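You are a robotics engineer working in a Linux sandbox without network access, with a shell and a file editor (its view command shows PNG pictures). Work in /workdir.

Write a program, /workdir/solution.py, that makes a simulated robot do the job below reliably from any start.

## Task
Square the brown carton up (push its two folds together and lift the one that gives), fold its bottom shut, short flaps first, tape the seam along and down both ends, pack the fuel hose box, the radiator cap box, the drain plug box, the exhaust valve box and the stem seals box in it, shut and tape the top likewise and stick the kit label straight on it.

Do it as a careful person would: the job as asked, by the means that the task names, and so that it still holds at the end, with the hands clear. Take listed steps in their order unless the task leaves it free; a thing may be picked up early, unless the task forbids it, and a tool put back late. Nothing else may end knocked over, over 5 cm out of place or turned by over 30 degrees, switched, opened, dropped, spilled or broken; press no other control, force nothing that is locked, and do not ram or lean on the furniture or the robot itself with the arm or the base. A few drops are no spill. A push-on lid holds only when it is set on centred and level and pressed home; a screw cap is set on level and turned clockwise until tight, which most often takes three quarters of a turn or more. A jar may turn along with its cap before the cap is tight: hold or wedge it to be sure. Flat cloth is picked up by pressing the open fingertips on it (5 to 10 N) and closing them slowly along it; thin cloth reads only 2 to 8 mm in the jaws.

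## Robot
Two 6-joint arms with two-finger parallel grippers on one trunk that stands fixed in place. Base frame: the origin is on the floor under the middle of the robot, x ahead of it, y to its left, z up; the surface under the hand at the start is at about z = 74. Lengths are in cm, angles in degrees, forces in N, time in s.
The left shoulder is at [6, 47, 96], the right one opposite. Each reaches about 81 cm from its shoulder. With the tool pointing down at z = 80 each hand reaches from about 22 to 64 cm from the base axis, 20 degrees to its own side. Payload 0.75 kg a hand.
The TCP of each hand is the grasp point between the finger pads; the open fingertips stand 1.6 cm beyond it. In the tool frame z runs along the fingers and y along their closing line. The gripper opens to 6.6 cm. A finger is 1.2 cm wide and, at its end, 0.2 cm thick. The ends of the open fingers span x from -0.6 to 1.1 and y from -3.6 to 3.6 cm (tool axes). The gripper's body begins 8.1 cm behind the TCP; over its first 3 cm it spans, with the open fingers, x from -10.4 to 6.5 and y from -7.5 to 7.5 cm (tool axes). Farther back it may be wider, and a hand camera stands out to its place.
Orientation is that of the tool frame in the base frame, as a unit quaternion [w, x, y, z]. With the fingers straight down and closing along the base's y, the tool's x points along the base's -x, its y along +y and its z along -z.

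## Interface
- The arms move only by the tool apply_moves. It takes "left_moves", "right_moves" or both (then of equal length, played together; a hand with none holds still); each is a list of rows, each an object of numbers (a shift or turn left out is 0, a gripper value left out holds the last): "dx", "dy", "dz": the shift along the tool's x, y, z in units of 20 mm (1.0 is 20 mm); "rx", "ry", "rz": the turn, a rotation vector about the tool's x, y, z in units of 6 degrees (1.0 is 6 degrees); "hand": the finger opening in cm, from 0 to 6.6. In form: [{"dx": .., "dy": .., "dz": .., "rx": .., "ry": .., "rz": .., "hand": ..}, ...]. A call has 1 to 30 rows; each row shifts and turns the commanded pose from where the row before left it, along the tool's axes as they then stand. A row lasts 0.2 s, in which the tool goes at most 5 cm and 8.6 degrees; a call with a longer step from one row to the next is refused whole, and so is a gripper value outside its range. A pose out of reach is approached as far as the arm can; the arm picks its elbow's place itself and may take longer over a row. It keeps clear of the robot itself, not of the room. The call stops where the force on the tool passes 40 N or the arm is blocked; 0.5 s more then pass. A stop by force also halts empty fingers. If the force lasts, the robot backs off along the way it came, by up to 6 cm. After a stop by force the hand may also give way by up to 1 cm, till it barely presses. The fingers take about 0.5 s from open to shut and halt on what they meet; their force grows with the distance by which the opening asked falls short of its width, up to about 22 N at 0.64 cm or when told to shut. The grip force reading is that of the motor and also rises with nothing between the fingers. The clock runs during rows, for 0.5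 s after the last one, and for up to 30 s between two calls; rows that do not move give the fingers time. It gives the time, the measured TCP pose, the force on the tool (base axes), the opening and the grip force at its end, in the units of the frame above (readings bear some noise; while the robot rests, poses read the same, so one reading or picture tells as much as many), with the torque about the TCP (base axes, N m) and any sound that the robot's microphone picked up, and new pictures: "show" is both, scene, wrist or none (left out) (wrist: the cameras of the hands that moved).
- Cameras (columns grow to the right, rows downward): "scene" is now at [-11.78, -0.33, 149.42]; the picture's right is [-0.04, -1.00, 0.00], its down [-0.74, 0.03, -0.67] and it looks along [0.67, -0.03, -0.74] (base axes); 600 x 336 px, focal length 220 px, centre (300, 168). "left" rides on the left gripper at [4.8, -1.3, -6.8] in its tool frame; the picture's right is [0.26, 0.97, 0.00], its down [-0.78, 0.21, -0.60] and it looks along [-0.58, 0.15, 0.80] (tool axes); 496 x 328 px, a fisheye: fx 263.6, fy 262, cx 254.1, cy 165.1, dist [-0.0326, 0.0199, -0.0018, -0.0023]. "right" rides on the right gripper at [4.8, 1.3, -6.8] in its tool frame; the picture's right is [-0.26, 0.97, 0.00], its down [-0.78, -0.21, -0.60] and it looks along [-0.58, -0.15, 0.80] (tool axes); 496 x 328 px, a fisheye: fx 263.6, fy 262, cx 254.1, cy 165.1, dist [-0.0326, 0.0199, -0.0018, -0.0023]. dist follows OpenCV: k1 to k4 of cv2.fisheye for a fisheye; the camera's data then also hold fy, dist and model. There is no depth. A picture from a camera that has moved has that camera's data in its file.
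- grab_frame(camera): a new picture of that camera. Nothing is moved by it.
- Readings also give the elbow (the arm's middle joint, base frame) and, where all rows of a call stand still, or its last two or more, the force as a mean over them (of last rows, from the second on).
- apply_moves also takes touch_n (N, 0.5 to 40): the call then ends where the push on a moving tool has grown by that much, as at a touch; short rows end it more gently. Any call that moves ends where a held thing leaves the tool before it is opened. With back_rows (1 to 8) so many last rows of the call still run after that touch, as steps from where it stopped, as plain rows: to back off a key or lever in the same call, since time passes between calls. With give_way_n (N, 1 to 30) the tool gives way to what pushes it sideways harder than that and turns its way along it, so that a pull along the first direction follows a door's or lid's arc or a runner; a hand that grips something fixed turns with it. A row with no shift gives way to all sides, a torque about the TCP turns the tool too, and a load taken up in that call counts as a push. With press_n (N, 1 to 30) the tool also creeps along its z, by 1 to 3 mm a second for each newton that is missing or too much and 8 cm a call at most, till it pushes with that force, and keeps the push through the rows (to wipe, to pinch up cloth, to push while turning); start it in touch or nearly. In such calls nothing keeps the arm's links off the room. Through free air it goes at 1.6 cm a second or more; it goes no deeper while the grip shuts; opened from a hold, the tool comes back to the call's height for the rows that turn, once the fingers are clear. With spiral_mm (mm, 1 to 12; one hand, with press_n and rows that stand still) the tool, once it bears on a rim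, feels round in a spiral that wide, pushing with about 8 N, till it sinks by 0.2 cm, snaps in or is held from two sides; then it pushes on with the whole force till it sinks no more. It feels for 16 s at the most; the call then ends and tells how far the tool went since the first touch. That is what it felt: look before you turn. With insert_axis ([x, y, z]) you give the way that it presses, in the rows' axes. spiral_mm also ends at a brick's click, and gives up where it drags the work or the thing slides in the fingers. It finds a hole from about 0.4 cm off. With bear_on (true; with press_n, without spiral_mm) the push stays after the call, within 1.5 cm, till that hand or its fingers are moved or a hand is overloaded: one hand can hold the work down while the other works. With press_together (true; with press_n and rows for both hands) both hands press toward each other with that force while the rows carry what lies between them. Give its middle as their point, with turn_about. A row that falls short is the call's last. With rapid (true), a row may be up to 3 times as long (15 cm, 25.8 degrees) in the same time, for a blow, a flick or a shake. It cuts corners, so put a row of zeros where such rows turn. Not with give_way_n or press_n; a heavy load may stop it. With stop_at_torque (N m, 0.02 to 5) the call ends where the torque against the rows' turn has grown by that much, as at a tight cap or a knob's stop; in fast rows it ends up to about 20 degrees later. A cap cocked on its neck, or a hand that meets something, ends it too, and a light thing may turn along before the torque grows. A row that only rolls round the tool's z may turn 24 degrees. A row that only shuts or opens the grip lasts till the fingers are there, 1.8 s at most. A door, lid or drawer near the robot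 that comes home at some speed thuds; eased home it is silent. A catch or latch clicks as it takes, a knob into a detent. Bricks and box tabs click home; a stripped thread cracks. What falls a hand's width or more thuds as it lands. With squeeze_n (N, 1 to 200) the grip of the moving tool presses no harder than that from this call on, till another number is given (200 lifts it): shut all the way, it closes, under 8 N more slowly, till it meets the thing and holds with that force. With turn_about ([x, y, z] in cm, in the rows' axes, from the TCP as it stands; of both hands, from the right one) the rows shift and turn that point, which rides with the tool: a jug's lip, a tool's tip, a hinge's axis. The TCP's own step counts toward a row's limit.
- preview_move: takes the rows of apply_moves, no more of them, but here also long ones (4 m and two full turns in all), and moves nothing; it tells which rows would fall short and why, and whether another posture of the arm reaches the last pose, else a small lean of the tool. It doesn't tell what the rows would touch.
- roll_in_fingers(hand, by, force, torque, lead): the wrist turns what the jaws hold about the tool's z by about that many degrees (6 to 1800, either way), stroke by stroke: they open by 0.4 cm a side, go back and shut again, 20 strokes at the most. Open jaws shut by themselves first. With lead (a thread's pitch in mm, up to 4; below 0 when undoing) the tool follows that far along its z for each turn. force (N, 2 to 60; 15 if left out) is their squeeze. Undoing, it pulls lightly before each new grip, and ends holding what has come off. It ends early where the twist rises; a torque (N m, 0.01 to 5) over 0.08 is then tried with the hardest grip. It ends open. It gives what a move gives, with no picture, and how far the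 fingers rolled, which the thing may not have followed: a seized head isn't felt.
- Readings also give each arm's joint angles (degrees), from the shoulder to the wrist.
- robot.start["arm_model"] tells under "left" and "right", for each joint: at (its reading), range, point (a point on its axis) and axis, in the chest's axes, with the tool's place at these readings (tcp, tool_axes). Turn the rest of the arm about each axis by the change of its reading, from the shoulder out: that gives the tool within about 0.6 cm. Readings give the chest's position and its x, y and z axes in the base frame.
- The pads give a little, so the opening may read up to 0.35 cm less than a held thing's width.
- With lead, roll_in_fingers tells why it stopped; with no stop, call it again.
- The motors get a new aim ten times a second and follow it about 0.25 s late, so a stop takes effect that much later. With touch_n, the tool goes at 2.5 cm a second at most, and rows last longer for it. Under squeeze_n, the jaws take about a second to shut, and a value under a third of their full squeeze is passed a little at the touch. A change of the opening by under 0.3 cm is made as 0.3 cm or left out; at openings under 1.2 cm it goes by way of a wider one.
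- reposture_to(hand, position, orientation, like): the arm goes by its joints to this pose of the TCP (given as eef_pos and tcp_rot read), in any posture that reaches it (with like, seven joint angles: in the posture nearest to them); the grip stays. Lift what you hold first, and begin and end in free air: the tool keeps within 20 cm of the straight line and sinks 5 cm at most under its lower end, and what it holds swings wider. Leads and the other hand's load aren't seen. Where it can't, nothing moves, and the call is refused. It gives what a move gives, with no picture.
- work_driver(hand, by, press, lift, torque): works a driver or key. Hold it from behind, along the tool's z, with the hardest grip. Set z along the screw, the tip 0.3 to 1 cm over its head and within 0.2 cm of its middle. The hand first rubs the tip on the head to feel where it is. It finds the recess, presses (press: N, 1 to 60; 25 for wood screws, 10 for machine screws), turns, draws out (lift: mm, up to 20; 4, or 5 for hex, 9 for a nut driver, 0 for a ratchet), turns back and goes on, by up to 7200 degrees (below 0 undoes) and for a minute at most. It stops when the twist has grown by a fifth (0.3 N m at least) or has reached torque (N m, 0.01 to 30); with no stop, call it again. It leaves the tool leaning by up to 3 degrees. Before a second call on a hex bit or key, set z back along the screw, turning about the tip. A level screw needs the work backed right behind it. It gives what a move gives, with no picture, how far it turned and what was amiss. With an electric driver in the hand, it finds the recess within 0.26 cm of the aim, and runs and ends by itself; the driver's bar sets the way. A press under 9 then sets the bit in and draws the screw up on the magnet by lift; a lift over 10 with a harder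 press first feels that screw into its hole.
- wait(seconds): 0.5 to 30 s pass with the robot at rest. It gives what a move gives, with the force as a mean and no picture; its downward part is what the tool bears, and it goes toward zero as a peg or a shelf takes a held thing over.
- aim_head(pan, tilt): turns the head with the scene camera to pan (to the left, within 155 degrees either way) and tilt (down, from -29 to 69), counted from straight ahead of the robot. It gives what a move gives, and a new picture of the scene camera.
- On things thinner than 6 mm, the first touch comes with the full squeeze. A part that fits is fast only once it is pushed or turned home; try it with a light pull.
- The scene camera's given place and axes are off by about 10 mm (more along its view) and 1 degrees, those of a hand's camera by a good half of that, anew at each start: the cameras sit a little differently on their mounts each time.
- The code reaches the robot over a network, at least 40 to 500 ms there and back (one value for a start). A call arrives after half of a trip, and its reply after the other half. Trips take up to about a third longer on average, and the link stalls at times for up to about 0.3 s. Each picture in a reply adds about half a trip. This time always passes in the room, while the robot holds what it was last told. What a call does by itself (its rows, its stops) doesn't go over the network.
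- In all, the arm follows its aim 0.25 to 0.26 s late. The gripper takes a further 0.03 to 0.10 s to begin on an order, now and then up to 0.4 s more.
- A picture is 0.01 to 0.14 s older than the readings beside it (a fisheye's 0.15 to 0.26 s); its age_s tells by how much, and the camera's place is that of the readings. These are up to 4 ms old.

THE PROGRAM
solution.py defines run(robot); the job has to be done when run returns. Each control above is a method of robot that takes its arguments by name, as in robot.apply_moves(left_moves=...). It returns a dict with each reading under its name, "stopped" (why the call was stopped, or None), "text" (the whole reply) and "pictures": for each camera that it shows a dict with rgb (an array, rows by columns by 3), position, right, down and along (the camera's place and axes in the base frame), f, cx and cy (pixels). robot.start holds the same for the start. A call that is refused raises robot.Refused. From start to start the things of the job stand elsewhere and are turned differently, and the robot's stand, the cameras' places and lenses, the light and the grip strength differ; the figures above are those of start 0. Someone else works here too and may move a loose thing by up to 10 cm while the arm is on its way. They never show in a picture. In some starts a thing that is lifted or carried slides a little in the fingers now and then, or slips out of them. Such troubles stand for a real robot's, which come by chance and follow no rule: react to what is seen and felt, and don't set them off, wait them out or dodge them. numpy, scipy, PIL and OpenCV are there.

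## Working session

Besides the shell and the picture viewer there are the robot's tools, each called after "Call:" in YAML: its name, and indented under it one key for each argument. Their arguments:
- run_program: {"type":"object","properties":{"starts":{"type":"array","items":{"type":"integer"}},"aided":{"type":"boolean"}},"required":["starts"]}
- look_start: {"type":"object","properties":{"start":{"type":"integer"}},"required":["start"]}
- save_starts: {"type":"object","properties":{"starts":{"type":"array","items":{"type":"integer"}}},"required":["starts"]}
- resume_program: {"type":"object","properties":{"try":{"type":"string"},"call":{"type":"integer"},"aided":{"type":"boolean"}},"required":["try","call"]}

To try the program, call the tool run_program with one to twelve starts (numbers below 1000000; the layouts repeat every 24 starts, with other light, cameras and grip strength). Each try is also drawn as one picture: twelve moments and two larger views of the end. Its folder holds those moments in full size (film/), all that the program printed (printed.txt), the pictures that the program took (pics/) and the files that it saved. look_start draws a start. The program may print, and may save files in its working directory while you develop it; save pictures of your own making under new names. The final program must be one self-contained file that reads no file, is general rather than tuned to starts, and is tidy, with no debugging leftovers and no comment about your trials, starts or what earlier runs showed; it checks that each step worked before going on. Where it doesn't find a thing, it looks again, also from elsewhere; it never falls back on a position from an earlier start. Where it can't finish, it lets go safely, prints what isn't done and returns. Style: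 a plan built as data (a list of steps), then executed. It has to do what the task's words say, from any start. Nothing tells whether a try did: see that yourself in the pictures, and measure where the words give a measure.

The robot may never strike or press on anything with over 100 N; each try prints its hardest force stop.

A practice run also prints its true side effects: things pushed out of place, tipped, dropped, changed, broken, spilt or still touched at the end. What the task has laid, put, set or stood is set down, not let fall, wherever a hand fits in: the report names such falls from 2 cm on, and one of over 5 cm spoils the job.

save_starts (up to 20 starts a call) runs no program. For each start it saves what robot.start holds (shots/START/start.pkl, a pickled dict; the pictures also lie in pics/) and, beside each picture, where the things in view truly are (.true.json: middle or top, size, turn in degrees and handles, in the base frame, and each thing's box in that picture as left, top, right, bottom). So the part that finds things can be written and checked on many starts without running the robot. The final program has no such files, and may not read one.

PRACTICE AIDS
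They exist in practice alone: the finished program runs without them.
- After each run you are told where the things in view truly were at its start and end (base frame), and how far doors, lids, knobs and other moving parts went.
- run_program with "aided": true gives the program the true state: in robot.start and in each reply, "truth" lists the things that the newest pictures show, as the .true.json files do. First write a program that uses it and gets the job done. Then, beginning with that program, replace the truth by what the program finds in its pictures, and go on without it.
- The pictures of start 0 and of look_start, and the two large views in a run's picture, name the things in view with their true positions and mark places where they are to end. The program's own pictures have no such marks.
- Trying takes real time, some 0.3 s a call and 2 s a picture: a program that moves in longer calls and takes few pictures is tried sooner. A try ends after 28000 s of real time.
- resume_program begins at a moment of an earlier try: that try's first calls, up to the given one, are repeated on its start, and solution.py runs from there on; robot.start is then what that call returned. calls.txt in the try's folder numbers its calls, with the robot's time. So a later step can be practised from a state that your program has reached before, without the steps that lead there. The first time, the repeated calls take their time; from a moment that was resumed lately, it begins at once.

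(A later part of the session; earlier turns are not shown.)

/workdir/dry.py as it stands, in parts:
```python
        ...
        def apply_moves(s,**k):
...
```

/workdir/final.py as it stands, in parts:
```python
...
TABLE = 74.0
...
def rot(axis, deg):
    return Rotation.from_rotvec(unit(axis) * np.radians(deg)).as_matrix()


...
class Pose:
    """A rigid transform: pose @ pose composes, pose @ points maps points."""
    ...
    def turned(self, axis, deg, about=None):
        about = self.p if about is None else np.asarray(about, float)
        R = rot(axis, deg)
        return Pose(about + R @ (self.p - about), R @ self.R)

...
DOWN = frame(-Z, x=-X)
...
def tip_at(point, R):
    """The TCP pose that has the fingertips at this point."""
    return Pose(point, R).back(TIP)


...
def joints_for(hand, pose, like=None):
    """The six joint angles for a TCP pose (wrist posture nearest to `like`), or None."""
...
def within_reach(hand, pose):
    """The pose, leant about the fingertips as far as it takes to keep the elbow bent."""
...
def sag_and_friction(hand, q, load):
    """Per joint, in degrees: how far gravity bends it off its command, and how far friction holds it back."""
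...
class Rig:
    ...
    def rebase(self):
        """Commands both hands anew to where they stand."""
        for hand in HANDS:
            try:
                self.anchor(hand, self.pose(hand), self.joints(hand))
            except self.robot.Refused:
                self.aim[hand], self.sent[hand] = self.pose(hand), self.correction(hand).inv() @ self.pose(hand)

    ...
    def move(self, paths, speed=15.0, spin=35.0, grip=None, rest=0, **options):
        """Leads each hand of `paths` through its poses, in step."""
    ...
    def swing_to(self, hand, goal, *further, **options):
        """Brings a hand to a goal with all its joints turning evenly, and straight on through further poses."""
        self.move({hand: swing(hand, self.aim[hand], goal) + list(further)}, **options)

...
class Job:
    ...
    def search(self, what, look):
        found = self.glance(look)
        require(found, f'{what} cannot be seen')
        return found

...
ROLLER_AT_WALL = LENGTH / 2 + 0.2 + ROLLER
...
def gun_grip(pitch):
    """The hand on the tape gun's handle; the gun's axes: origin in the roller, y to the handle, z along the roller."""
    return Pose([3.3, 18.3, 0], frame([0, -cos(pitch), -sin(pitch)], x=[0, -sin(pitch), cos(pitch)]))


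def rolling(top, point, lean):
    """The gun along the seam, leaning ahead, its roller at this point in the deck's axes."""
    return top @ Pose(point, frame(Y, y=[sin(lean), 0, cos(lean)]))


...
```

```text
truly, parts that move: brown carton front bottom flap turns from 90 (shut) to 0 (open) degrees: 0 at the start, -1.5 to 90.7 on the way, 90 at the end; brown carton left bottom flap turns from 90 (shut) to 0 (open) degrees: 0 at the start, -10.9 to 168.1 on the way, 89.7 at the end; brown carton back bottom flap turns from 90 (shut) to 0 (open) degrees: 0 at the start, -5.4 to 90.6 on the way, 90 at the end; brown carton left wall turns from 90 (shut) to 0 (open) degrees: 2 at the start, 2 to 110.4 on the way, 88.4 at the end; brown carton back wall turns from 90 (shut) to 0 (open) degrees: 178 at the start, 69.6 to 178 on the way, 91.6 at the end; brown carton front top flap turns from 90 (shut) to 0 (open) degrees: 0 at the start, -57.5 to 90.3 on the way, 90.2 at the end; brown carton left top flap turns from 90 (shut) to 0 (open) degrees: 0 at the start, -63.3 to 97.9 on the way, 89.9 at the end; brown carton back top flap turns from 90 (shut) to 0 (open) degrees: 0 at the start, -59.5 to 90.6 on the way, 90.2 at the end
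The job is done.

start 5018: the program ran to its end; ended at 1508 s after 721 calls; force stops 0; side effects: none; picture: runs/138_start5018/film.png
truly, at the start (base frame, cm): fuel hose box middle [49.7, 32.6, 76.0], turned -1.0 degrees; brown carton inside top [42.7, 3.8, 82.8], turned -96.0 degrees; radiator cap box middle [42.2, 21.4, 76.0], turned -96.0 degrees; drain plug box middle [32.1, 23.6, 75.3], turned -151.0 degrees; exhaust valve box middle [61.5, 33.3, 75.4], turned -142.0 degrees; stem seals box middle [51.0, 25.0, 75.1], turned 68.0 degrees; kit label middle [58.5, -45.5, 81.5], turned -90.0 degrees; brown carton left bottom flap middle [38.6, 7.7, 74.9], turned to 0.0 degrees (shut 90.0, open 0.0); brown carton front bottom flap middle [37.8, 4.3, 74.2], turned to 0.0 degrees (shut 90.0, open 0.0); brown carton left wall middle [47.5, 6.8, 74.9], turned to 2.0 degrees (shut 90.0, open 0.0); brown carton back bottom flap middle [36.0, -12.6, 75.2], turned to 0.0 degrees (shut 90.0, open 0.0); brown carton back wall middle [45.3, -13.6, 75.2], turned to 178.0 degrees (shut 90.0, open 0.0); brown carton left top flap middle [56.5, 5.8, 74.9], turned to 0.0 degrees (shut 90.0, open 0.0); brown carton front top flap middle [56.5, 2.2, 74.2], turned to 0.0 degrees (shut 90.0, open 0.0); brown carton back top flap middle [54.6, -14.6, 75.2], turned to 0.0 degrees (shut 90.0, open 0.0)
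truly, at the end (base frame, cm): brown carton middle [38.2, -0.6, 79.2], turned -41.0 degrees; fuel hose box middle [31.4, -7.1, 76.3], turned 49.0 degrees; brown carton inside top [32.6, -7.2, 74.8], turned -41.0 degrees; radiator cap box middle [26.4, -3.5, 79.3], turned -132.0 degrees; drain plug box middle [26.7, -3.3, 76.0], turned -131.0 degrees; exhaust valve box middle [35.0, -10.9, 76.1], turned -133.0 degrees; stem seals box middle [31.5, -7.9, 79.4], turned 49.0 degrees; kit label middle [29.8, -10.6, 84.5], turned -130.0 degrees; brown carton back top flap middle [30.0, -10.7, 84.3], turned to 90.2 degrees (shut 90.0, open 0.0); brown carton right top flap middle [38.6, -12.5, 83.4], turned to 97.4 degrees (shut 90.0, open 0.0); red tape gun middle [37.0, -44.6, 76.9], turned 91.0 degrees; brown carton back wall middle [27.2, -14.0, 79.2], turned to 91.2 degrees (shut 90.0, open 0.0); brown carton right wall middle [41.9, -15.3, 79.2], turned to 88.8 degrees (shut 90.0, open 0.0); brown carton front top flap middle [35.4, -3.9, 84.3], turned to 90.2 degrees (shut 90.0, open 0.0); brown carton right bottom flap middle [38.6, -12.5, 74.5], turned to 89.7 degrees (shut 90.0, open 0.0); brown carton back bottom flap middle [30.0, -10.7, 74.2], turned to 90.0 degrees (shut 90.0, open 0.0)
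truly, parts that move: brown carton left bottom flap turns from 90 (shut) to 0 (open) degrees: 0 at the start, -11.2 to 165.1 on the way, 89.7 at the end; brown carton front bottom flap turns from 90 (shut) to 0 (open) degrees: 0 at the start, -1 to 90.9 on the way, 90 at the end; brown carton left wall turns from 90 (shut) to 0 (open) degrees: 2 at the start, 2 to 111.2 on the way, 88.8 at the end; brown carton back bottom flap turns from 90 (shut) to 0 (open) degrees: 0 at the start, -5 to 90.6 on the way, 90 at the end; brown carton back wall turns from 90 (shut) to 0 (open) degrees: 178 at the start, 68.8 to 178 on the way, 91.2 at the end; brown carton left top flap turns from 90 (shut) to 0 (open) degrees: 0 at the start, -65.8 to 100.1 on the way, 90 at the end; brown carton front top flap turns from 90 (shut) to 0 (open) degrees: 0 at the start, -61.1 to 90.3 on the way, 90.2 at the end; brown carton back top flap turns from 90 (shut) to 0 (open) degrees: 0 at the start, -60.1 to 90.6 on the way, 90.2 at the end
Trouble trying to shut and tape its top: the tape does not stick.
The job is done.

start 5019: the program ran to its end; ended at 1163 s after 578 calls; force stops 0; side effects: none; picture: runs/138_start5019/film.png
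truly, at the start (base frame, cm): brown carton middle [38.8, 0.4, 74.2], turned -76.0 degrees; fuel hose box middle [40.0, 21.4, 76.0], turned -174.0 degrees; brown carton inside top [34.5, -0.6, 82.8], turned -76.0 degrees; radiator cap box middle [31.7, 35.6, 76.0], turned 22.0 degrees; drain plug box middle [61.4, 11.3, 75.3], turned 73.0 degrees; exhaust valve box middle [54.6, 27.9, 75.4], turned 59.0 degrees; stem seals box middle [44.1, 43.0, 75.1], turned -155.0 degrees; kit label middle [48.5, -48.3, 81.5], turned -82.0 degrees; brown carton front bottom flap middle [29.7, -1.8, 74.2], turned to 0.0 degrees (shut 90.0, open 0.0); brown carton left bottom flap middle [29.2, 1.7, 74.9], turned to 0.0 degrees (shut 90.0, open 0.0); brown carton left wall middle [37.9, 3.8, 74.9], turned to 2.0 degrees (shut 90.0, open 0.0); brown carton back bottom flap middle [33.8, -18.3, 75.2], turned to 0.0 degrees (shut 90.0, open 0.0); brown carton back wall middle [42.9, -16.1, 75.2], turned to 178.0 degrees (shut 90.0, open 0.0); brown carton left top flap middle [46.7, 6.0, 74.9], turned to 0.0 degrees (shut 90.0, open 0.0); brown carton front top flap middle [47.9, 2.7, 74.2], turned to 0.0 degrees (shut 90.0, open 0.0); brown carton back top flap middle [52.0, -13.8, 75.2], turned to 0.0 degrees (shut 90.0, open 0.0)
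truly, at the end (base frame, cm): brown carton middle [40.2, -2.3, 79.2], turned -40.0 degrees; fuel hose box middle [33.0, -9.2, 76.5], turned -129.0 degrees; brown carton inside top [34.6, -9.0, 74.8], turned -40.0 degrees; radiator cap box middle [28.1, -5.1, 79.3], turned 50.0 degrees; drain plug box middle [28.2, -5.1, 76.0], turned 49.0 degrees; exhaust valve box middle [36.3, -11.7, 76.0], turned 50.0 degrees; stem seals box middle [33.3, -9.5, 79.6], turned -130.0 degrees; kit label middle [31.7, -12.7, 84.5], turned -129.0 degrees; brown carton back top flap middle [32.2, -12.7, 84.3], turned to 90.1 degrees (shut 90.0, open 0.0); brown carton right top flap middle [40.8, -14.3, 83.9], turned to 89.9 degrees (shut 90.0, open 0.0); brown carton back wall middle [29.5, -16.0, 79.2], turned to 91.8 degrees (shut 90.0, open 0.0); brown carton right wall middle [44.2, -16.9, 79.2], turned to 88.2 degrees (shut 90.0, open 0.0); red tape gun middle [33.4, -52.3, 76.9], turned 94.0 degrees; brown carton front top flap middle [37.4, -5.6, 84.3], turned to 90.2 degrees (shut 90.0, open 0.0); brown carton left top flap middle [28.8, -4.1, 83.9], turned to 89.9 degrees (shut 90.0, open 0.0); brown carton back bottom flap middle [32.2, -12.7, 74.2], turned to 90.0 degrees (shut 90.0, open 0.0)
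truly, parts that move: brown carton front bottom flap turns from 90 (shut) to 0 (open) degrees: 0 at the start, -3.2 to 90.5 on the way, 90 at the end; brown carton left bottom flap turns from 90 (shut) to 0 (open) degrees: 0 at the start, -11 to 165.7 on the way, 89.7 at the end; brown carton left wall turns from 90 (shut) to 0 (open) degrees: 2 at the start, 2 to 107.6 on the way, 88.2 at the end; brown carton back bottom flap turns from 90 (shut) to 0 (open) degrees: 0 at the start, -4.1 to 90.5 on the way, 90 at the end; brown carton back wall turns from 90 (shut) to 0 (open) degrees: 178 at the start, 72.3 to 178 on the way, 91.8 at the end; brown carton left top flap turns from 90 (shut) to 0 (open) degrees: 0 at the start, -64.2 to 95.7 on the way, 89.9 at the end; brown carton front top flap turns from 90 (shut) to 0 (open) degrees: 0 at the start, -54 to 90.3 on the way, 90.2 at the end; brown carton back top flap turns from 90 (shut) to 0 (open) degrees: 0 at the start, -61.9 to 90.3 on the way, 90.1 at the end
The job is done.

start 5020: the program ran to its end; ended at 1104 s after 568 calls; force stops 0; side effects: none; picture: runs/138_start5020/film.png
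truly, at the start (base frame, cm): fuel hose box middle [49.8, 21.7, 76.0], turned 117.0 degrees; brown carton inside top [42.7, 2.8, 82.8], turned -106.0 degrees; radiator cap box middle [39.6, 21.4, 76.0], turned 63.0 degrees; drain plug box middle [28.7, 20.7, 75.3], turned 23.0 degrees; exhaust valve box middle [53.4, 35.7, 75.4], turned 96.0 degrees; stem seals box middle [42.4, 34.3, 75.1], turned 178.0 degrees; kit label middle [53.3, -44.9, 81.5], turned -81.0 degrees; brown carton back bottom flap middle [33.4, -12.2, 75.2], turned to 0.0 degrees (shut 90.0, open 0.0); brown carton left bottom flap middle [39.3, 7.5, 74.9], turned to 0.0 degrees (shut 90.0, open 0.0); brown carton back wall middle [42.4, -14.7, 75.2], turned to 178.0 degrees (shut 90.0, open 0.0); brown carton front bottom flap middle [38.0, 4.2, 74.2], turned to 0.0 degrees (shut 90.0, open 0.0); brown carton left wall middle [48.0, 5.0, 74.9], turned to 2.0 degrees (shut 90.0, open 0.0); brown carton back top flap middle [51.4, -17.3, 75.2], turned to 0.0 degrees (shut 90.0, open 0.0); brown carton front top flap middle [56.0, -0.9, 74.2], turned to 0.0 degrees (shut 90.0, open 0.0); brown carton left top flap middle [56.6, 2.6, 74.9], turned to 0.0 degrees (shut 90.0, open 0.0); red tape gun middle [35.9, -42.2, 76.9], turned 67.0 degrees
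truly, at the end (base frame, cm): brown carton middle [40.4, -2.0, 79.2], turned -38.0 degrees; fuel hose box middle [33.4, -9.1, 76.5], turned 52.0 degrees; brown carton inside top [35.1, -8.8, 74.8], turned -38.0 degrees; radiator cap box middle [28.5, -5.1, 79.3], turned 51.0 degrees; drain plug box middle [28.9, -5.1, 76.0], turned 50.0 degrees; exhaust valve box middle [37.0, -11.6, 76.0], turned -128.0 degrees; stem seals box middle [33.5, -9.2, 79.6], turned -128.0 degrees; kit label middle [32.2, -12.5, 84.5], turned -127.0 degrees; brown carton back top flap middle [32.5, -12.4, 84.3], turned to 90.1 degrees (shut 90.0, open 0.0); red tape gun middle [35.4, -42.8, 76.9], turned 68.0 degrees; brown carton right top flap middle [41.3, -13.9, 83.9], turned to 90.0 degrees (shut 90.0, open 0.0); brown carton back wall middle [29.9, -15.8, 79.2], turned to 90.9 degrees (shut 90.0, open 0.0); brown carton right wall middle [44.7, -16.5, 79.2], turned to 89.1 degrees (shut 90.0, open 0.0); brown carton front top flap middle [37.8, -5.4, 84.3], turned to 90.2 degrees (shut 90.0, open 0.0); brown carton left top flap middle [29.0, -4.0, 83.9], turned to 89.9 degrees (shut 90.0, open 0.0); brown carton back bottom flap middle [32.5, -12.4, 74.2], turned to 90.0 degrees (shut 90.0, open 0.0)
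truly, parts that move: brown carton back bottom flap turns from 90 (shut) to 0 (open) degrees: 0 at the start, -5.2 to 90.3 on the way, 90 at the end; brown carton left bottom flap turns from 90 (shut) to 0 (open) degrees: 0 at the start, -10.6 to 160.7 on the way, 89.7 at the end; brown carton back wall turns from 90 (shut) to 0 (open) degrees: 178 at the start, 67.4 to 178 on the way, 90.9 at the end; brown carton front bottom flap turns from 90 (shut) to 0 (open) degrees: 0 at the start, -1.5 to 90.3 on the way, 90 at the end; brown carton left wall turns from 90 (shut) to 0 (open) degrees: 2 at the start, 2 to 112.6 on the way, 89.1 at the end; brown carton back top flap turns from 90 (shut) to 0 (open) degrees: 0 at the start, -60.2 to 90.3 on the way, 90.1 at the end; brown carton front top flap turns from 90 (shut) to 0 (open) degrees: 0 at the start, -59.3 to 90.3 on the way, 90.2 at the end; brown carton left top flap turns from 90 (shut) to 0 (open) degrees: 0 at the start, -61.2 to 95.3 on the way, 89.9 at the end
The job is done.

start 5021: the program ran to its end; ended at 1058 s after 568 calls; force stops 0; side effects: none; picture: runs/138_start5021/film.png
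truly, at the start (base frame, cm): brown carton middle [38.5, 8.5, 74.2], turned -90.0 degrees; fuel hose box middle [31.5, 28.2, 76.0], turned 21.0 degrees; brown carton inside top [34.0, 8.5, 82.8], turned -90.0 degrees; radiator cap box middle [42.8, 32.2, 76.0], turned 180.0 degrees; drain plug box middle [57.0, 28.3, 75.3], turned -42.0 degrees; exhaust valve box middle [46.1, 44.4, 75.4], turned -96.0 degrees; stem seals box middle [26.6, 38.4, 75.1], turned 62.0 degrees; kit label middle [53.5, -40.5, 81.5], turned -90.0 degrees; brown carton back bottom flap middle [29.1, -8.5, 75.2], turned to 0.0 degrees (shut 90.0, open 0.0); brown carton front bottom flap middle [29.1, 8.5, 74.2], turned to 0.0 degrees (shut 90.0, open 0.0); brown carton back wall middle [38.5, -8.5, 75.2], turned to 178.0 degrees (shut 90.0, open 0.0); brown carton left bottom flap middle [29.5, 12.0, 74.9], turned to 0.0 degrees (shut 90.0, open 0.0); brown carton left wall middle [38.5, 12.0, 74.9], turned to 2.0 degrees (shut 90.0, open 0.0); brown carton back top flap middle [47.9, -8.5, 75.2], turned to 0.0 degrees (shut 90.0, open 0.0); brown carton front top flap middle [47.9, 8.5, 74.2], turned to 0.0 degrees (shut 90.0, open 0.0); brown carton left top flap middle [47.5, 12.0, 74.9], turned to 0.0 degrees (shut 90.0, open 0.0)
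truly, at the end (base frame, cm): brown carton middle [40.5, -0.6, 79.2], turned -39.0 degrees; fuel hose box middle [33.7, -7.4, 76.5], turned 51.0 degrees; brown carton inside top [35.0, -7.3, 74.8], turned -39.0 degrees; radiator cap box middle [29.2, -3.5, 79.3], turned -130.0 degrees; drain plug box middle [29.2, -3.5, 76.0], turned 50.0 degrees; exhaust valve box middle [37.6, -10.6, 76.1], turned -128.0 degrees; stem seals box middle [34.5, -7.9, 79.6], turned 52.0 degrees; kit label middle [32.7, -10.9, 84.5], turned -128.0 degrees; red tape gun middle [32.4, -40.0, 76.9], turned 92.0 degrees; brown carton back top flap middle [32.8, -11.1, 84.3], turned to 90.2 degrees (shut 90.0, open 0.0); brown carton right top flap middle [41.3, -12.6, 83.5], turned to 95.9 degrees (shut 90.0, open 0.0); brown carton back wall middle [30.1, -14.4, 79.2], turned to 92.2 degrees (shut 90.0, open 0.0); brown carton right wall middle [44.7, -15.2, 79.2], turned to 87.8 degrees (shut 90.0, open 0.0); brown carton front top flap middle [37.8, -3.9, 84.3], turned to 90.2 degrees (shut 90.0, open 0.0); brown carton left top flap middle [29.3, -2.4, 83.9], turned to 89.9 degrees (shut 90.0, open 0.0); brown carton right bottom flap middle [41.3, -12.6, 74.5], turned to 89.7 degrees (shut 90.0, open 0.0)
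truly, parts that move: brown carton back bottom flap turns from 90 (shut) to 0 (open) degrees: 0 at the start, -6 to 90.5 on the way, 90 at the end; brown carton front bottom flap turns from 90 (shut) to 0 (open) degrees: 0 at the start, -1.5 to 90.6 on the way, 90 at the end; brown carton back wall turns from 90 (shut) to 0 (open) degrees: 178 at the start, 69.6 to 178 on the way, 92.2 at the end; brown carton left bottom flap turns from 90 (shut) to 0 (open) degrees: 0 at the start, -10 to 167.2 on the way, 89.7 at the end; brown carton left wall turns from 90 (shut) to 0 (open) degrees: 2 at the start, 2 to 110.4 on the way, 87.8 at the end; brown carton back top flap turns from 90 (shut) to 0 (open) degrees: 0 at the start, -60.6 to 90.4 on the way, 90.2 at the end; brown carton front top flap turns from 90 (shut) to 0 (open) degrees: 0 at the start, -61.5 to 90.3 on the way, 90.2 at the end; brown carton left top flap turns from 90 (shut) to 0 (open) degrees: 0 at the start, -63.8 to 95.4 on the way, 89.9 at the end
The job is done.
```

```bash
cd /workdir; awk '$2>380 {printf "%s %s %s | ", $1,$2,substr($4,1,3)}' runs/138_start5063/calls.txt; echo; ls runs/138_start5063/pics | grep png | tail -24 | tr '\n' ' '
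```

```text
188 385.4 app | 189 385.6 gra | 190 391.6 app | 191 393.0 app | 192 393.1 gra | 193 396.1 app | 194 397.3 app | 195 397.4 gra | 196 401.4 app | 197 402.6 app | 198 404.3 app | 199 405.1 rep | 200 405.9 rep | 201 407.0 app | 202 409.2 app | 203 411.4 app | 204 411.5 gra | 205 417.9 app | 206 420.5 app | 207 421.5 app | 208 421.6 gra | 209 428.2 app | 210 430.4 app | 211 431.4 app | 212 432.4 app | 213 436.4 app | 214 436.5 gra | 215 444.1 app | 216 444.2 gra | 217 446.4 app | 218 447.8 app | 219 452.4 app | 220 459.0 app | 221 460.8 app | 222 460.9 gra | 223 461.1 gra | 224 461.4 gra | 225 463.6 app | 226 464.6 app | 227 466.0 app | 228 466.1 gra | 229 466.3 gra | 230 466.6 gra | 231 467.6 app | 232 471.3 app | 233 472.2 rep | 234 473.0 rep | 235 477.4 app | 236 478.2 rep | 237 479.1 rep | 238 479.9 rep | 239 480.7 rep | 240 483.4 app | 241 486.9 app | 242 487.8 rep | 243 488.6 rep | 244 493.2 app | 245 494.1 rep | 246 494.9 rep | 247 495.7 rep | 248 496.5 rep | 249 499.6 app | 250 501.6 app | 251 502.4 rep | 252 503.2 rep | 253 507.9 app | 254 508.8 rep | 255 509.6 rep | 256 510.5 rep | 257 511.4 rep | 258 514.0 app | 259 517.6 app | 260 518.6 rep | 261 519.4 rep | 262 524.2 app | 263 525.1 rep | 264 525.9 rep | 265 526.7 rep | 266 527.5 rep | 267 530.8 app | 268 532.3 app | 269 533.1 rep | 270 534.0 rep | 271 538.8 app | 272 539.6 rep | 273 540.5 rep | 274 541.3 rep | 275 542.2 rep | 276 544.9 app | 277 548.6 app | 278 549.5 rep | 279 550.3 rep | 280 555.6 app | 281 556.5 rep | 282 557.3 rep | 283 558.1 rep | 284 559.0 rep | 285 562.1 app | 286 564.7 app | 287 565.5 rep | 288 566.3 rep | 289 573.0 app | 290 577.2 app | 291 578.2 app | 292 580.8 app | 293 585.0 app | 294 591.5 app | 295 598.1 app | 296 600.9 app | 297 603.5 app | 298 604.4 app | 299 605.4 app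 | 300 609.6 app | 301 609.8 gra | 302 612.3 app | 303 613.3 app | 304 615.9 app | 305 616.9 app | 306 619.5 app | 307 622.5 app | 308 625.6 app | 309 625.7 gra | 310 627.5 gra | 311 629.9 app | 312 630.9 app | 313 633.6 app | 314 634.7 app | 315 635.7 app | 316 638.3 app | 
188_scene.png 190_scene.png 198_scene.png 201_scene.png 208_scene.png 209_scene.png 212_scene.png 218_scene.png 220_scene.png 223_scene.png 226_scene.png 235_scene.png 239_scene.png 245_scene.png 247_right.png 254_right.png 255_scene.png 256_scene.png 260_right.png 261_scene.png 262_scene.png 338_scene.png 346_scene.png 347_scene.png 
```

View /workdir/runs/138_start5063/film.png

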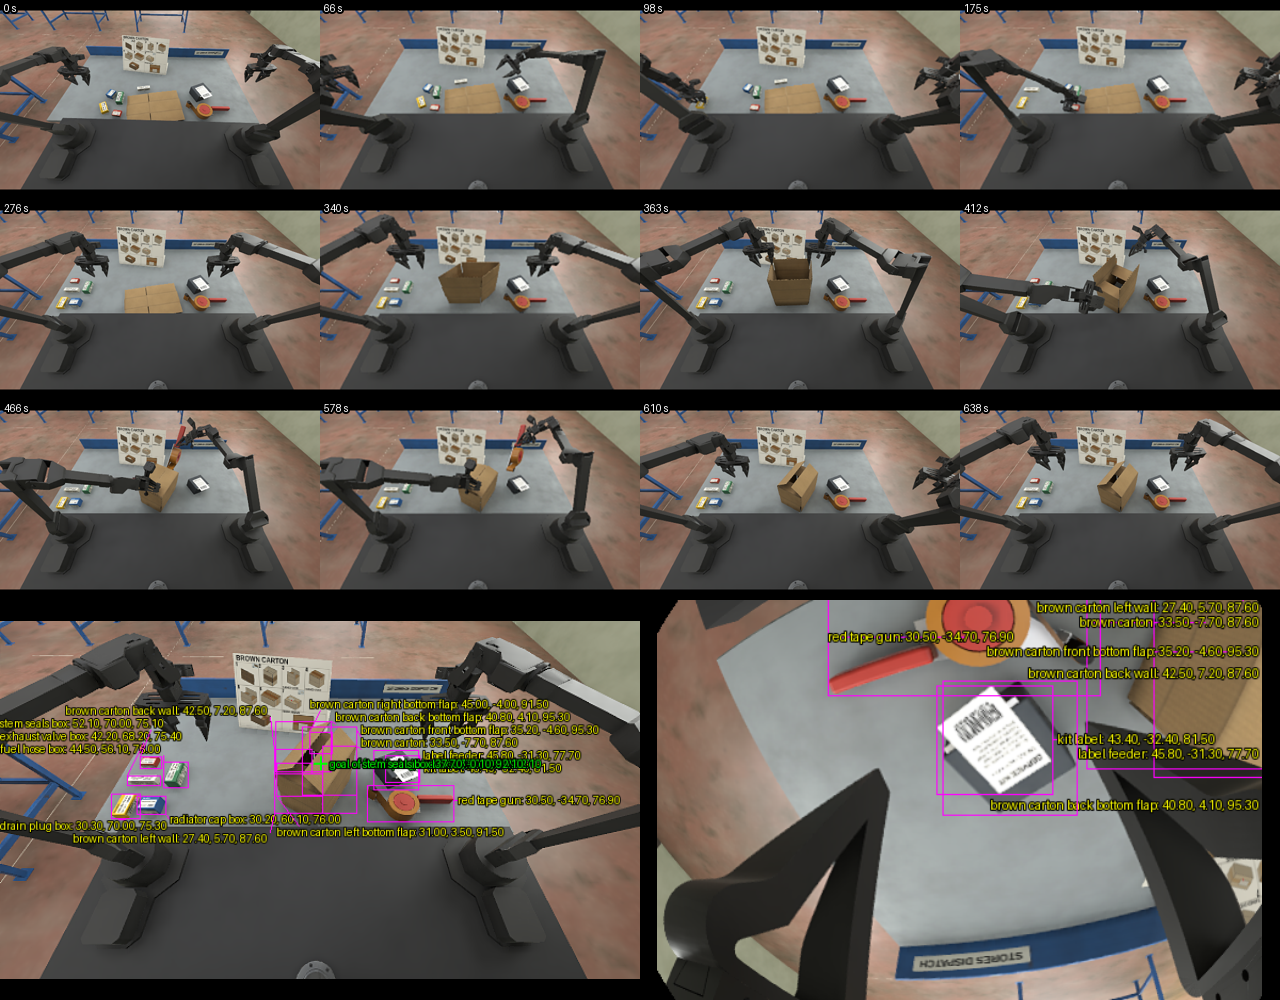

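```bash
cd /workdir && cat > tq.py <<'E'
import numpy as np
np.set_printoptions(precision=2,suppress=True,linewidth=200)
from final import *
def load(top,x,z,lean):
    P=within_reach('right',rolling(top,(x,0,z),lean)@gun_grip(46)); return sag_and_friction('right',joints_for('right',P),1)[0][1]
for x0 in (35.5,34):
 for y0 in (-8,-5,-2.5,-0.8):
  for turn in (-5,0,3,5,7,10):
    b=Pose([x0,y0,TABLE],rot(Z,140)); b=b.turned(Z,turn,b@(ROLLER_AT_WALL*X))
    o=[]
    for h in (18.8,10.3):
        top=b+h*Z
        o+=[load(top,-ROLLER_AT_WALL,-4.9,-33),load(top,-ROLLER_AT_WALL,-0.9,-33),load(top,ROLLER_AT_WALL+1.5,-4.7,55),load(top,24,1,20)]
    print(x0,y0,turn,np.array(o))
E
python3 tq.py
```

```text
35.5 -8 -5 [1.73 1.72 2.19 2.08 1.78 1.75 2.2  2.07]
35.5 -8 0 [1.89 1.88 2.11 2.01 1.93 1.91 2.14 2.  ]
35.5 -8 3 [1.98 1.97 2.07 1.97 2.01 2.   2.1  1.97]
35.5 -8 5 [2.04 2.04 2.04 1.94 2.07 2.06 2.07 1.94]
35.5 -8 7 [2.1  2.1  2.01 1.91 2.13 2.11 2.04 1.91]
35.5 -8 10 [2.2  2.2  1.96 1.87 2.21 2.2  2.   1.87]
35.5 -5 -5 [1.77 1.76 2.28 2.18 1.82 1.8  2.32 2.21]
35.5 -5 0 [1.93 1.93 2.25 2.16 1.97 1.95 2.26 2.14]
35.5 -5 3 [2.03 2.02 2.2  2.11 2.06 2.04 2.22 2.1 ]
35.5 -5 5 [2.09 2.09 2.17 2.08 2.12 2.1  2.19 2.08]
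35.5 -5 7 [2.15 2.15 2.14 2.05 2.18 2.16 2.17 2.05]
35.5 -5 10 [2.25 2.25 2.1  2.01 2.26 2.25 2.12 2.01]
35.5 -2.5 -5 [1.82 1.8  2.35 2.25 1.86 1.84 2.38 2.32]
35.5 -2.5 0 [1.98 1.97 2.32 2.23 2.01 1.99 2.35 2.26]
35.5 -2.5 3 [2.07 2.07 2.31 2.21 2.1  2.09 2.33 2.22]
35.5 -2.5 5 [2.14 2.13 2.29 2.2  2.16 2.15 2.3  2.19]
35.5 -2.5 7 [2.2  2.2  2.25 2.18 2.22 2.21 2.27 2.16]
35.5 -2.5 10 [2.3  2.29 2.21 2.13 2.31 2.3  2.23 2.12]
35.5 -0.8 -5 [1.85 1.83 2.39 2.3  1.89 1.87 2.42 2.36]
35.5 -0.8 0 [2.01 2.   2.37 2.28 2.04 2.02 2.4  2.33]
35.5 -0.8 3 [2.11 2.1  2.35 2.26 2.13 2.12 2.38 2.3 ]
35.5 -0.8 5 [2.17 2.17 2.34 2.25 2.19 2.18 2.37 2.27]
35.5 -0.8 7 [2.23 2.23 2.33 2.24 2.25 2.24 2.34 2.24]
35.5 -0.8 10 [2.33 2.32 2.28 2.22 2.34 2.33 2.3  2.2 ]
34 -8 -5 [1.67 1.65 2.19 2.08 1.72 1.69 2.2  2.06]
34 -8 0 [1.83 1.81 2.12 2.01 1.87 1.85 2.14 2.  ]
34 -8 3 [1.92 1.91 2.07 1.96 1.95 1.94 2.1  1.96]
34 -8 5 [1.98 1.97 2.04 1.93 2.01 1.99 2.07 1.94]
34 -8 7 [2.04 2.04 2.01 1.91 2.07 2.05 2.04 1.91]
34 -8 10 [2.13 2.13 1.96 1.86 2.15 2.14 2.   1.87]
34 -5 -5 [1.71 1.7  2.28 2.18 1.76 1.73 2.32 2.21]
34 -5 0 [1.87 1.86 2.25 2.16 1.91 1.89 2.26 2.14]
34 -5 3 [1.97 1.96 2.2  2.11 2.   1.98 2.22 2.1 ]
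34 -5 5 [2.03 2.02 2.17 2.08 2.06 2.04 2.19 2.07]
34 -5 7 [2.09 2.09 2.14 2.05 2.12 2.1  2.17 2.05]
34 -5 10 [2.18 2.18 2.1  2.01 2.2  2.19 2.12 2.01]
34 -2.5 -5 [1.75 1.74 2.34 2.25 1.8  1.78 2.37 2.31]
34 -2.5 0 [1.92 1.91 2.32 2.23 1.95 1.93 2.35 2.26]
34 -2.5 3 [2.01 2.   2.3  2.21 2.04 2.03 2.33 2.22]
34 -2.5 5 [2.08 2.07 2.29 2.2  2.1  2.09 2.3  2.19]
34 -2.5 7 [2.14 2.14 2.26 2.18 2.16 2.15 2.27 2.16]
34 -2.5 10 [2.23 2.24 2.21 2.13 2.25 2.24 2.23 2.12]
34 -0.8 -5 [1.78 1.77 2.39 2.3  1.83 1.81 2.41 2.36]
34 -0.8 0 [1.95 1.94 2.36 2.27 1.98 1.97 2.39 2.33]
34 -0.8 3 [2.05 2.04 2.35 2.26 2.08 2.06 2.38 2.3 ]
34 -0.8 5 [2.11 2.1  2.33 2.25 2.14 2.12 2.37 2.27]
34 -0.8 7 [2.17 2.17 2.33 2.23 2.2  2.18 2.34 2.24]
34 -0.8 10 [2.27 2.27 2.29 2.21 2.28 2.28 2.3  2.2 ]
```

```bash
cd /workdir && sed -n 120,200p src/dbg.py | cut -c1-260; cat src/x.py; sed -n '/^# -* the shapes/,/^class Carton/p' final.py | tail -22; cat b.sh
```

```text
        m=-P.R[:,1]
        return np.r_[P@[5,14.1,0]-t['centre'],P@[3.3,23.4,0]-t['handles'][0],0.1*wrap(heading(m)-t['yaw'])*np.hypot(*m[:2]),0.1*(np.degrees(np.arccos(min(1,P.R[2,2])))-t['tilt']),x[3:]*0.002]
    x=least_squares(f,np.zeros(6)+.01).x
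    return Pose(guess.p+x[:3],turn_matrix(x[3:])@guess.R)
def true_pose(g, name):
    t = truth(g).get(name)
    return t and Pose(t['centre'], rot(Z, t['yaw']))
def record(g, kind, arg, *cams):
    pics = {c: g.robot.grab_frame(camera=c)['pictures'][c] for c in cams}
    who = [l.name for l in traceback.extract_stack()]; who = who[who.index('run') + 1]
    with open('rec.pkl', 'ab') as f:
        pickle.dump(dict(kind=kind, who=who, n=g.robot.n, arg=arg, pics=pics, truth=truth(g), reply={k: v for k, v in g.reply.items() if k not in ('pictures', 'truth')}), f)
def merged_carton(g, guess):
    c = true_carton(g); seen = dict.fromkeys(c.flaps, np.nan) | c.seen
    c = Carton(c.pose, c.square, seen).carried(Pose()); guess = min(np.atleast_1d(guess), key=lambda o: o.pose.gap(c.pose)[1])
    c.flaps = {k: guess.flaps[k] if np.isnan(v) else v for k, v in c.flaps.items()}
    return c
UNTIL = 'zzz'; JUMP = ''
def extra(job): pass
def prepare(job): pass
TRACE = {}
_move = Rig.move
LEANS = []
def _traced(s, paths, **k):
    try: return _traced2(s, paths, **k)
    finally:
        if LEANS and max(l for h, l in LEANS) > 25: print('   lean', max(LEANS, key=lambda e: e[1]), [f'{l.name}:{l.lineno}' for l in traceback.extract_stack()][-2], file=sys.__stdout__ if 'dry' in sys.argv[0] else None)
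        LEANS.clear()
        names = [l.name for l in traceback.extract_stack()]
        if any(n.startswith(('tape_', 'tear_')) for n in names):
            HEARD.append(s.heard.replace('heard:', '').replace('rip', 'r').replace('snap', 'S').replace(',', '').replace(' ', '') + '|' * (k.get('speed') == 3))
        elif s.heard or max(max(np.linalg.norm(s.lag(h)) / LOUD, np.linalg.norm(s.force(h)) / 32) for h in paths) > 0.9: rep(s, '  ' + [f'{l.name}:{l.lineno}' for l in traceback.extract_stack() if l.name not in ('press', '_pressed', 'grip', 'approach', 'roll',
HEARD = []; LOUD = 3.3
_sight = sight_roller
def roller_text(job):
    s = job.rig; c = true_carton(s); Q = deck(c).inv() @ true_gun(s, s.pose('right') @ job.hold.inv())
    return Q.p, deck(c), f'ln{heading((Q.R[2, 1], Q.R[0, 1])):.0f} c{(c.pose.p - job.bench.p) @ job.bench.R[:, :2]}'
def sight_roller(job, point, inward):
    m = _sight(job, point, inward); s = job.rig; k = [i for i in range(3) if not inward[i]]; est = deck(job.carton).inv() @ m; t = 'est %s' % est[k]
    if getattr(s.robot, 'truth', None): p, top, t = roller_text(job); t = f'{p} e{(est - p)[k]} {t}'
    HEARD.append(f' {t} lag %.1f ' % -(s.lag('right') @ deck(job.carton).R @ inward))
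    return m
_stroke = stroke
def stroke(job, *a, **k):
    try: _stroke(job, *a, **k)
    finally: print('  tape', ''.join(HEARD)); HEARD.clear()
def _traced2(s, paths, **k):
    who = [l.name for l in traceback.extract_stack() if l.name in TRACE]
    if not who or k.get('rest'): return _move(s, paths, **k)
    every = TRACE[who[-1]]; paths = {h: p if isinstance(p, list) else [p] for h, p in paths.items()}
    for i in range(0, max(map(len, paths.values())), every):
        part = {h: p[i:i + every] for h, p in paths.items() if len(p) > i}
        ok = _move(s, part, **k); hd = s.heard; snap(s); c = true_carton(s)
        print(f'#{s.robot.n}', ' '.join(f'{h[0]}{s.lag(h).round(1)}' for h in part), hd, watch(s, c))
    return True
Rig.move = _traced
def watch(g, c):
    job = g.robot.job
    if g.load['right'] and hasattr(job, 'hold') and c:
        P = true_gun(g, g.pose('right') @ job.hold.inv()); Q = deck(c).inv() @ P
        return f'roller {Q.p} lean {heading((Q.R[2,1], Q.R[0,1])):.0f} c {c.pose.p[:2]} ' + cstr(c).split(' sq ')[1]
    return cstr(c) if c else ''

    return blocks @ pose.R.T + np.outer((1, 0, 0, 0), pose.p)


BOXES = {'fuel hose box': (10, 4.5, 4), 'radiator cap box': (6.2, 5.5, 4), 'drain plug box': (9, 4.8, 2.6),
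         'exhaust valve box': (10.5, 2.8, 2.8), 'stem seals box': (6, 4.5, 2.2)}
WHITE_BOX = 'exhaust valve box'
HANDLE, HUB = block((2.05, 13.35, 2.55), Pose([3.3, 23.35, 0])), Pose([5.8, 10.5, 0])
GUN = np.vstack([HANDLE, drum(3.75, 0.2, HUB + 2.45 * Z)])
LOADED_GUN = np.vstack([HANDLE, drum(5.3, 4.9, HUB), block((11.6, 0.05, 4.8), Pose([3.8, 2.65, 0], rot(Z, 31)))])
ROLLER = 1.4
LABEL = block((7.6, 11.4, 0.05))
FEEDER_RIM = [(x, y, 0) for x in (-6, 6) for y in (-3.4, 2.6, 8.6)]
LENGTH, WIDTH, CARD, FLAP = 24.0, 17.0, 0.35, 8.6
WALLS = ('front', 'right', 'back', 'left')
PAIRS = {'long': ('front', 'back'), 'short': ('left', 'right')}
DECK = 5.08
HINGE_HEIGHT = {'front': DECK, 'back': DECK, 'right': 4.7, 'left': 4.7}
ENDS = {'bottom': -1, 'top': 1}
OUTWARD = {('left', 'short'): X, ('right', 'short'): -X, ('left', 'long'): -Y, ('right', 'long'): Y}


class Carton:
#!/bin/bash
# the debug build; `cp final.py solution.py` is the clean one
cd /workdir; cat final.py src/eyes_true.py src/dbg.py src/x.py > solution.py; python3 -c "import ast;ast.parse(open('/workdir/solution.py').read())"
```

```bash
cd /workdir && cat > src/x.py <<'E'
UNTIL = '3 tape_along'
TRIES = 1
E
./b.sh
```

```text
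(no output)
```

Call:
run_program:
  starts: [5063]
  aided: true

```text
start 5063: the program ran to its end; ended at 535 s after 257 calls; force stops 0; side effects: none; picture: runs/139_start5063/film.png
truly, at the start (base frame, cm): brown carton middle [31.6, 13.2, 74.2], turned -80.0 degrees; fuel hose box middle [39.7, 31.8, 76.0], turned -177.0 degrees; brown carton inside top [27.2, 12.4, 82.8], turned -80.0 degrees; radiator cap box middle [43.4, 39.6, 76.0], turned -22.0 degrees; drain plug box middle [30.9, 42.0, 75.3], turned 29.0 degrees; exhaust valve box middle [50.9, 14.6, 75.4], turned -79.0 degrees; stem seals box middle [26.5, 31.2, 75.1], turned -96.0 degrees; kit label middle [43.4, -32.4, 81.5], turned -65.0 degrees; label feeder middle [45.8, -31.3, 77.7], turned -65.0 degrees; red tape gun middle [30.0, -34.7, 76.9], turned 90.0 degrees; brown carton left top flap middle [39.9, 18.1, 74.9], turned to 0.0 degrees (shut 90.0, open 0.0); brown carton left wall middle [31.1, 16.6, 74.9], turned to 2.0 degrees (shut 90.0, open 0.0); brown carton front top flap middle [40.9, 14.7, 74.2], turned to 0.0 degrees (shut 90.0, open 0.0); brown carton left bottom flap middle [22.2, 15.1, 74.9], turned to 0.0 degrees (shut 90.0, open 0.0); brown carton front bottom flap middle [22.4, 11.6, 74.2], turned to 0.0 degrees (shut 90.0, open 0.0)
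truly, at the end (base frame, cm): brown carton middle [33.4, -7.3, 87.6], turned -29.0 degrees; fuel hose box middle [53.9, 60.1, 76.0], turned -179.0 degrees; brown carton inside top [37.5, 0.3, 92.1], turned -29.0 degrees; radiator cap box middle [30.3, 59.8, 76.0], turned -88.0 degrees; drain plug box middle [30.4, 70.1, 75.3], turned 0.0 degrees; exhaust valve box middle [42.1, 68.1, 75.4], turned -90.0 degrees; stem seals box middle [52.2, 70.3, 75.1], turned -90.0 degrees; kit label middle [43.4, -32.4, 81.5], turned -65.0 degrees; red tape gun middle [30.4, -34.7, 76.9], turned 91.0 degrees; brown carton front bottom flap middle [35.4, -3.5, 92.9], turned to 87.7 degrees (shut 90.0, open 0.0); label feeder middle [45.8, -31.3, 77.7], turned -65.0 degrees; brown carton left bottom flap middle [30.8, 3.8, 91.6], turned to 99.3 degrees (shut 90.0, open 0.0); brown carton back bottom flap middle [40.2, 3.8, 92.8], turned to 89.0 degrees (shut 90.0, open 0.0); brown carton back wall middle [42.2, 7.6, 87.6], turned to 92.3 degrees (shut 90.0, open 0.0); brown carton left wall middle [27.1, 6.0, 87.6], turned to 87.7 degrees (shut 90.0, open 0.0); brown carton front top flap middle [33.4, -7.2, 78.3], turned to 2.0 degrees (shut 90.0, open 0.0)
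truly, parts that move: brown carton left top flap turns from 90 (shut) to 0 (open) degrees: 0 at the start, 0 to 0 on the way, -0 at the end; brown carton left wall turns from 90 (shut) to 0 (open) degrees: 2 at the start, 2 to 110.1 on the way, 87.7 at the end; brown carton front top flap turns from 90 (shut) to 0 (open) degrees: 0 at the start, -0.3 to 6 on the way, 2 at the end; brown carton left bottom flap turns from 90 (shut) to 0 (open) degrees: 0 at the start, -10.7 to 167.7 on the way, 99.3 at the end; brown carton front bottom flap turns from 90 (shut) to 0 (open) degrees: 0 at the start, -1.5 to 90.5 on the way, 87.7 at the end; brown carton back wall turns from 90 (shut) to 0 (open) degrees: 178 at the start, 69.9 to 178 on the way, 92.3 at the end; brown carton right wall turns from 90 (shut) to 0 (open) degrees: 2 at the start, 2 to 110.1 on the way, 87.7 at the end; brown carton back top flap turns from 90 (shut) to 0 (open) degrees: 0 at the start, -4.2 to 1.4 on the way, -0.8 at the end
```

```bash
cd /workdir && grep -v "^     T:" runs/139_start5063/printed.txt | cut -c1-230 | grep -n "!!\|TROUBLE\|cmd\|tape\|take_gun\|hold_seam\|stroke\|carry\|escape" | tail -30
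```

```text
17:@183 t378 3 hold_seam
18:@190 t403 3 take_gun
19:   !! stop at call 201 row 17 (right hand): the arm was blocked; the commanded pose is 
20:     cmd [ 60.4 -12.7 106.4] [ 60.3 -12.6 106.4] [ 60.1 -12.5 106.4] [ 59.8 -12.4 106.3] [ 59.6 -12.3 106.3] was [62.19, -13.38, 102.06] is [61.22, -13.14, 96.95] [-9.3, -2.4, -5.0] 4.0
21:  tape  [-13.7   0.7  -5.6] e[ 0.  -0.8] ln-30 c[-1.1  0.1] lag 1.4 r|rr
22:   !! stop at call 213 row 16 (right hand): the arm was blocked; the commanded pose is 
23:     cmd [ 60.5 -12.6 113. ] [ 60.4 -12.5 113.2] [ 60.2 -12.5 113.4] [ 60.  -12.4 113.6] [ 59.8 -12.4 113.7] was [62.58, -13.0, 107.65] is [61.88, -12.35, 103.94] [-2.2, -1.3, -4.0] 3.6
24:   !! stop at call 216 row 22 (right hand): the arm was blocked; the commanded pose is 
25:TROUBLE tape_far_end:1666 carry_gun:1600 a move was stopped: stopped in row 22 (right hand): the arm was blocked; the commanded pose is now the measure
26:   !! stop at call 222 row 22 (right hand): the arm was blocked; the commanded pose is 
27:   taped -11.5 0.04
28:   taped 13.2 0.0
```

```bash
cd /workdir && cat > src/x.py <<'E'
UNTIL = '3 take_gun'
def extra(job):
    g = job.rig; R = g.robot._r
    P = tip_at([64, -58, TABLE + 1], DOWN)
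    def trial(name, calls):
        g.rebase(); g.move({'right': g.aim['right'] + 6 * Z}); g.move({'right': [P + 8 * Z, P]}, grip={'right': 3})
        S = g.sent['right']; print(name, 'start sent', S.p, 'is', g.reply['right_eef_pos'])
        for steps in calls:
            rows = [dict(zip(('dx', 'dy', 'dz'), map(float, S.R.T @ np.array(s) / 2))) for s in steps]
            t = g.reply['clock']; r = g.reply = R.apply_moves(right_moves=rows)
            n = int(re.search(r'row (\d+)', r['stopped'])[1]) if r['stopped'] else len(steps)
            S = S + np.sum(steps[:n], axis=0)
            print('   sent', S.p, 'is', r['right_eef_pos'], r['right_force'], 'dt %.1f' % (r['clock'] - t), (r['stopped'] or '')[:70])
            if r['stopped']: print(r['text'][:300].replace('\n', ' / ')); break
    g.swing_to('right', P + 15 * Z)
    trial('slow', [[(0, 0, -.3)] * 30])
    trial('slow2', [[(0, 0, -.6)] * 5, [(0, 0, -.15)] * 30, [(0, 0, -.15)] * 30])
    trial('short calls', [[(0, 0, -.4)] * 2] * 14)
    trial('sliding', [[(0, .3, -.3)] * 30])
    trial('fast', [[(0, 0, -1.)] * 10])
    g.rebase(); g.move({'right': g.aim['right'] + 10 * Z})
E
./b.sh
```

```text
(no output)
```

Call:
resume_program:
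  try: "139_start5063"
  call: 183
  aided: true

```text
start 5063: the program ran to its end; ended at 430 s after 35 calls; force stops 5, the hardest at 52 N; side effects: kit carton back bottom is still touched; kit carton front bottom is still touched; picture: runs/140_start5063/film.png
truly, at the start (base frame, cm): brown carton middle [31.6, 13.2, 74.2], turned -80.0 degrees; fuel hose box middle [39.7, 31.8, 76.0], turned -177.0 degrees; brown carton inside top [27.2, 12.4, 82.8], turned -80.0 degrees; radiator cap box middle [43.4, 39.6, 76.0], turned -22.0 degrees; drain plug box middle [30.9, 42.0, 75.3], turned 29.0 degrees; exhaust valve box middle [50.9, 14.6, 75.4], turned -79.0 degrees; stem seals box middle [26.5, 31.2, 75.1], turned -96.0 degrees; kit label middle [43.4, -32.4, 81.5], turned -65.0 degrees; label feeder middle [45.8, -31.3, 77.7], turned -65.0 degrees; red tape gun middle [30.0, -34.7, 76.9], turned 90.0 degrees; brown carton left top flap middle [39.9, 18.1, 74.9], turned to 0.0 degrees (shut 90.0, open 0.0); brown carton left wall middle [31.1, 16.6, 74.9], turned to 2.0 degrees (shut 90.0, open 0.0); brown carton front top flap middle [40.9, 14.7, 74.2], turned to 0.0 degrees (shut 90.0, open 0.0); brown carton left bottom flap middle [22.2, 15.1, 74.9], turned to 0.0 degrees (shut 90.0, open 0.0); brown carton front bottom flap middle [22.4, 11.6, 74.2], turned to 0.0 degrees (shut 90.0, open 0.0)
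truly, at the end (base frame, cm): brown carton middle [32.7, -6.8, 87.6], turned -29.0 degrees; fuel hose box middle [53.9, 60.1, 76.0], turned -179.0 degrees; brown carton inside top [36.9, 0.8, 92.1], turned -29.0 degrees; radiator cap box middle [30.3, 59.8, 76.0], turned -88.0 degrees; drain plug box middle [30.4, 70.1, 75.3], turned 0.0 degrees; exhaust valve box middle [42.1, 68.1, 75.4], turned -90.0 degrees; stem seals box middle [52.2, 70.3, 75.1], turned -90.0 degrees; kit label middle [43.4, -32.4, 81.5], turned -65.0 degrees; brown carton left bottom flap middle [30.2, 4.4, 91.6], turned to 99.3 degrees (shut 90.0, open 0.0); brown carton front bottom flap middle [34.8, -3.0, 93.5], turned to 79.9 degrees (shut 90.0, open 0.0); brown carton back bottom flap middle [39.6, 4.4, 93.3], turned to 81.8 degrees (shut 90.0, open 0.0); brown carton left wall middle [26.5, 6.6, 87.6], turned to 87.7 degrees (shut 90.0, open 0.0); brown carton back wall middle [41.7, 8.1, 87.6], turned to 92.3 degrees (shut 90.0, open 0.0); brown carton left top flap middle [26.5, 6.6, 78.7], turned to -0.0 degrees (shut 90.0, open 0.0); brown carton front top flap middle [32.8, -6.6, 78.3], turned to 2.0 degrees (shut 90.0, open 0.0); brown carton back top flap middle [41.7, 8.1, 78.3], turned to 0.1 degrees (shut 90.0, open 0.0)
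truly, parts that move: brown carton left top flap turns from 90 (shut) to 0 (open) degrees: 0 at the start, 0 to 0 on the way, -0 at the end; brown carton left wall turns from 90 (shut) to 0 (open) degrees: 2 at the start, 2 to 110.1 on the way, 87.7 at the end; brown carton front top flap turns from 90 (shut) to 0 (open) degrees: 0 at the start, -0.3 to 6 on the way, 2 at the end; brown carton left bottom flap turns from 90 (shut) to 0 (open) degrees: 0 at the start, -10.7 to 167.7 on the way, 99.3 at the end; brown carton front bottom flap turns from 90 (shut) to 0 (open) degrees: 0 at the start, -1.5 to 90.5 on the way, 79.9 at the end; brown carton back wall turns from 90 (shut) to 0 (open) degrees: 178 at the start, 69.9 to 178 on the way, 92.3 at the end; brown carton right wall turns from 90 (shut) to 0 (open) degrees: 2 at the start, 2 to 110.1 on the way, 87.7 at the end; brown carton back top flap turns from 90 (shut) to 0 (open) degrees: 0 at the start, -4.2 to 1.4 on the way, 0.1 at the end
```

```bash
cd /workdir && cut -c1-200 runs/140_start5063/printed.txt | grep -v "^clock\|^stopped"
```

```text
resumed 0.11099999999999655 (183, 12) ../139_start5063/state3.pkl
slow start sent [ 64.8 -58.   77.6] is [64.36, -58.09, 77.08]
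   sent [ 64.8 -58.   73.4] is [64.45, -57.99, 75.57] [-8.8, 2.0, 1.3] dt 3.4 stopped in row 14 (right hand): the force on the tool passed its limit
slow2 start sent [ 64.8 -58.1  77.6] is [64.27, -57.93, 76.94]
   sent [ 64.8 -58.1  74.6] is [64.67, -58.03, 75.51] [-14.6, 2.3, 17.1] dt 1.6 
   sent [ 64.8 -58.1  72.9] is [64.71, -58.04, 75.64] [-9.9, 2.5, 0.9] dt 2.8 stopped in row 11 (right hand): the force on the tool passed its limit
short calls start sent [ 64.8 -58.1  77.6] is [64.35, -57.98, 76.67]
   sent [ 64.8 -58.1  76.8] is [64.4, -57.97, 76.2] [-1.1, 0.2, 2.5] dt 1.0 
   sent [ 64.8 -58.1  76. ] is [64.38, -58.01, 75.57] [-8.4, 2.3, 3.6] dt 1.2 
   sent [ 64.8 -58.1  75.2] is [64.43, -58.03, 75.52] [-4.4, -0.3, 12.7] dt 1.1 
   sent [ 64.8 -58.1  74.4] is [64.44, -58.05, 75.48] [-21.7, 3.5, 21.7] dt 1.0 
   sent [ 64.8 -58.1  73.6] is [64.46, -58.07, 75.45] [-26.2, 4.9, 27.6] dt 1.0 
   sent [ 64.8 -58.1  72.8] is [64.42, -58.04, 75.58] [-9.9, 1.8, 0.5] dt 1.0 stopped in row 2 (right hand): the force on the tool passed its limit 
sliding start sent [ 64.8 -58.1  77.6] is [64.21, -57.97, 76.82]
   sent [ 64.8 -53.   72.5] is [64.48, -56.86, 75.75] [-10.6, 1.4, 0.5] dt 3.9 stopped in row 17 (right hand): the force on the tool passed its limit
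fast start sent [ 64.8 -58.2  77.6] is [64.07, -58.22, 76.88]
   sent [ 64.8 -58.2  71.6] is [64.39, -58.27, 75.61] [-10.6, 1.9, 0.3] dt 1.8 stopped in row 6 (right hand): the force on the tool passed its limit 
DONE
END call 207                                                                                                                                                                                            
```

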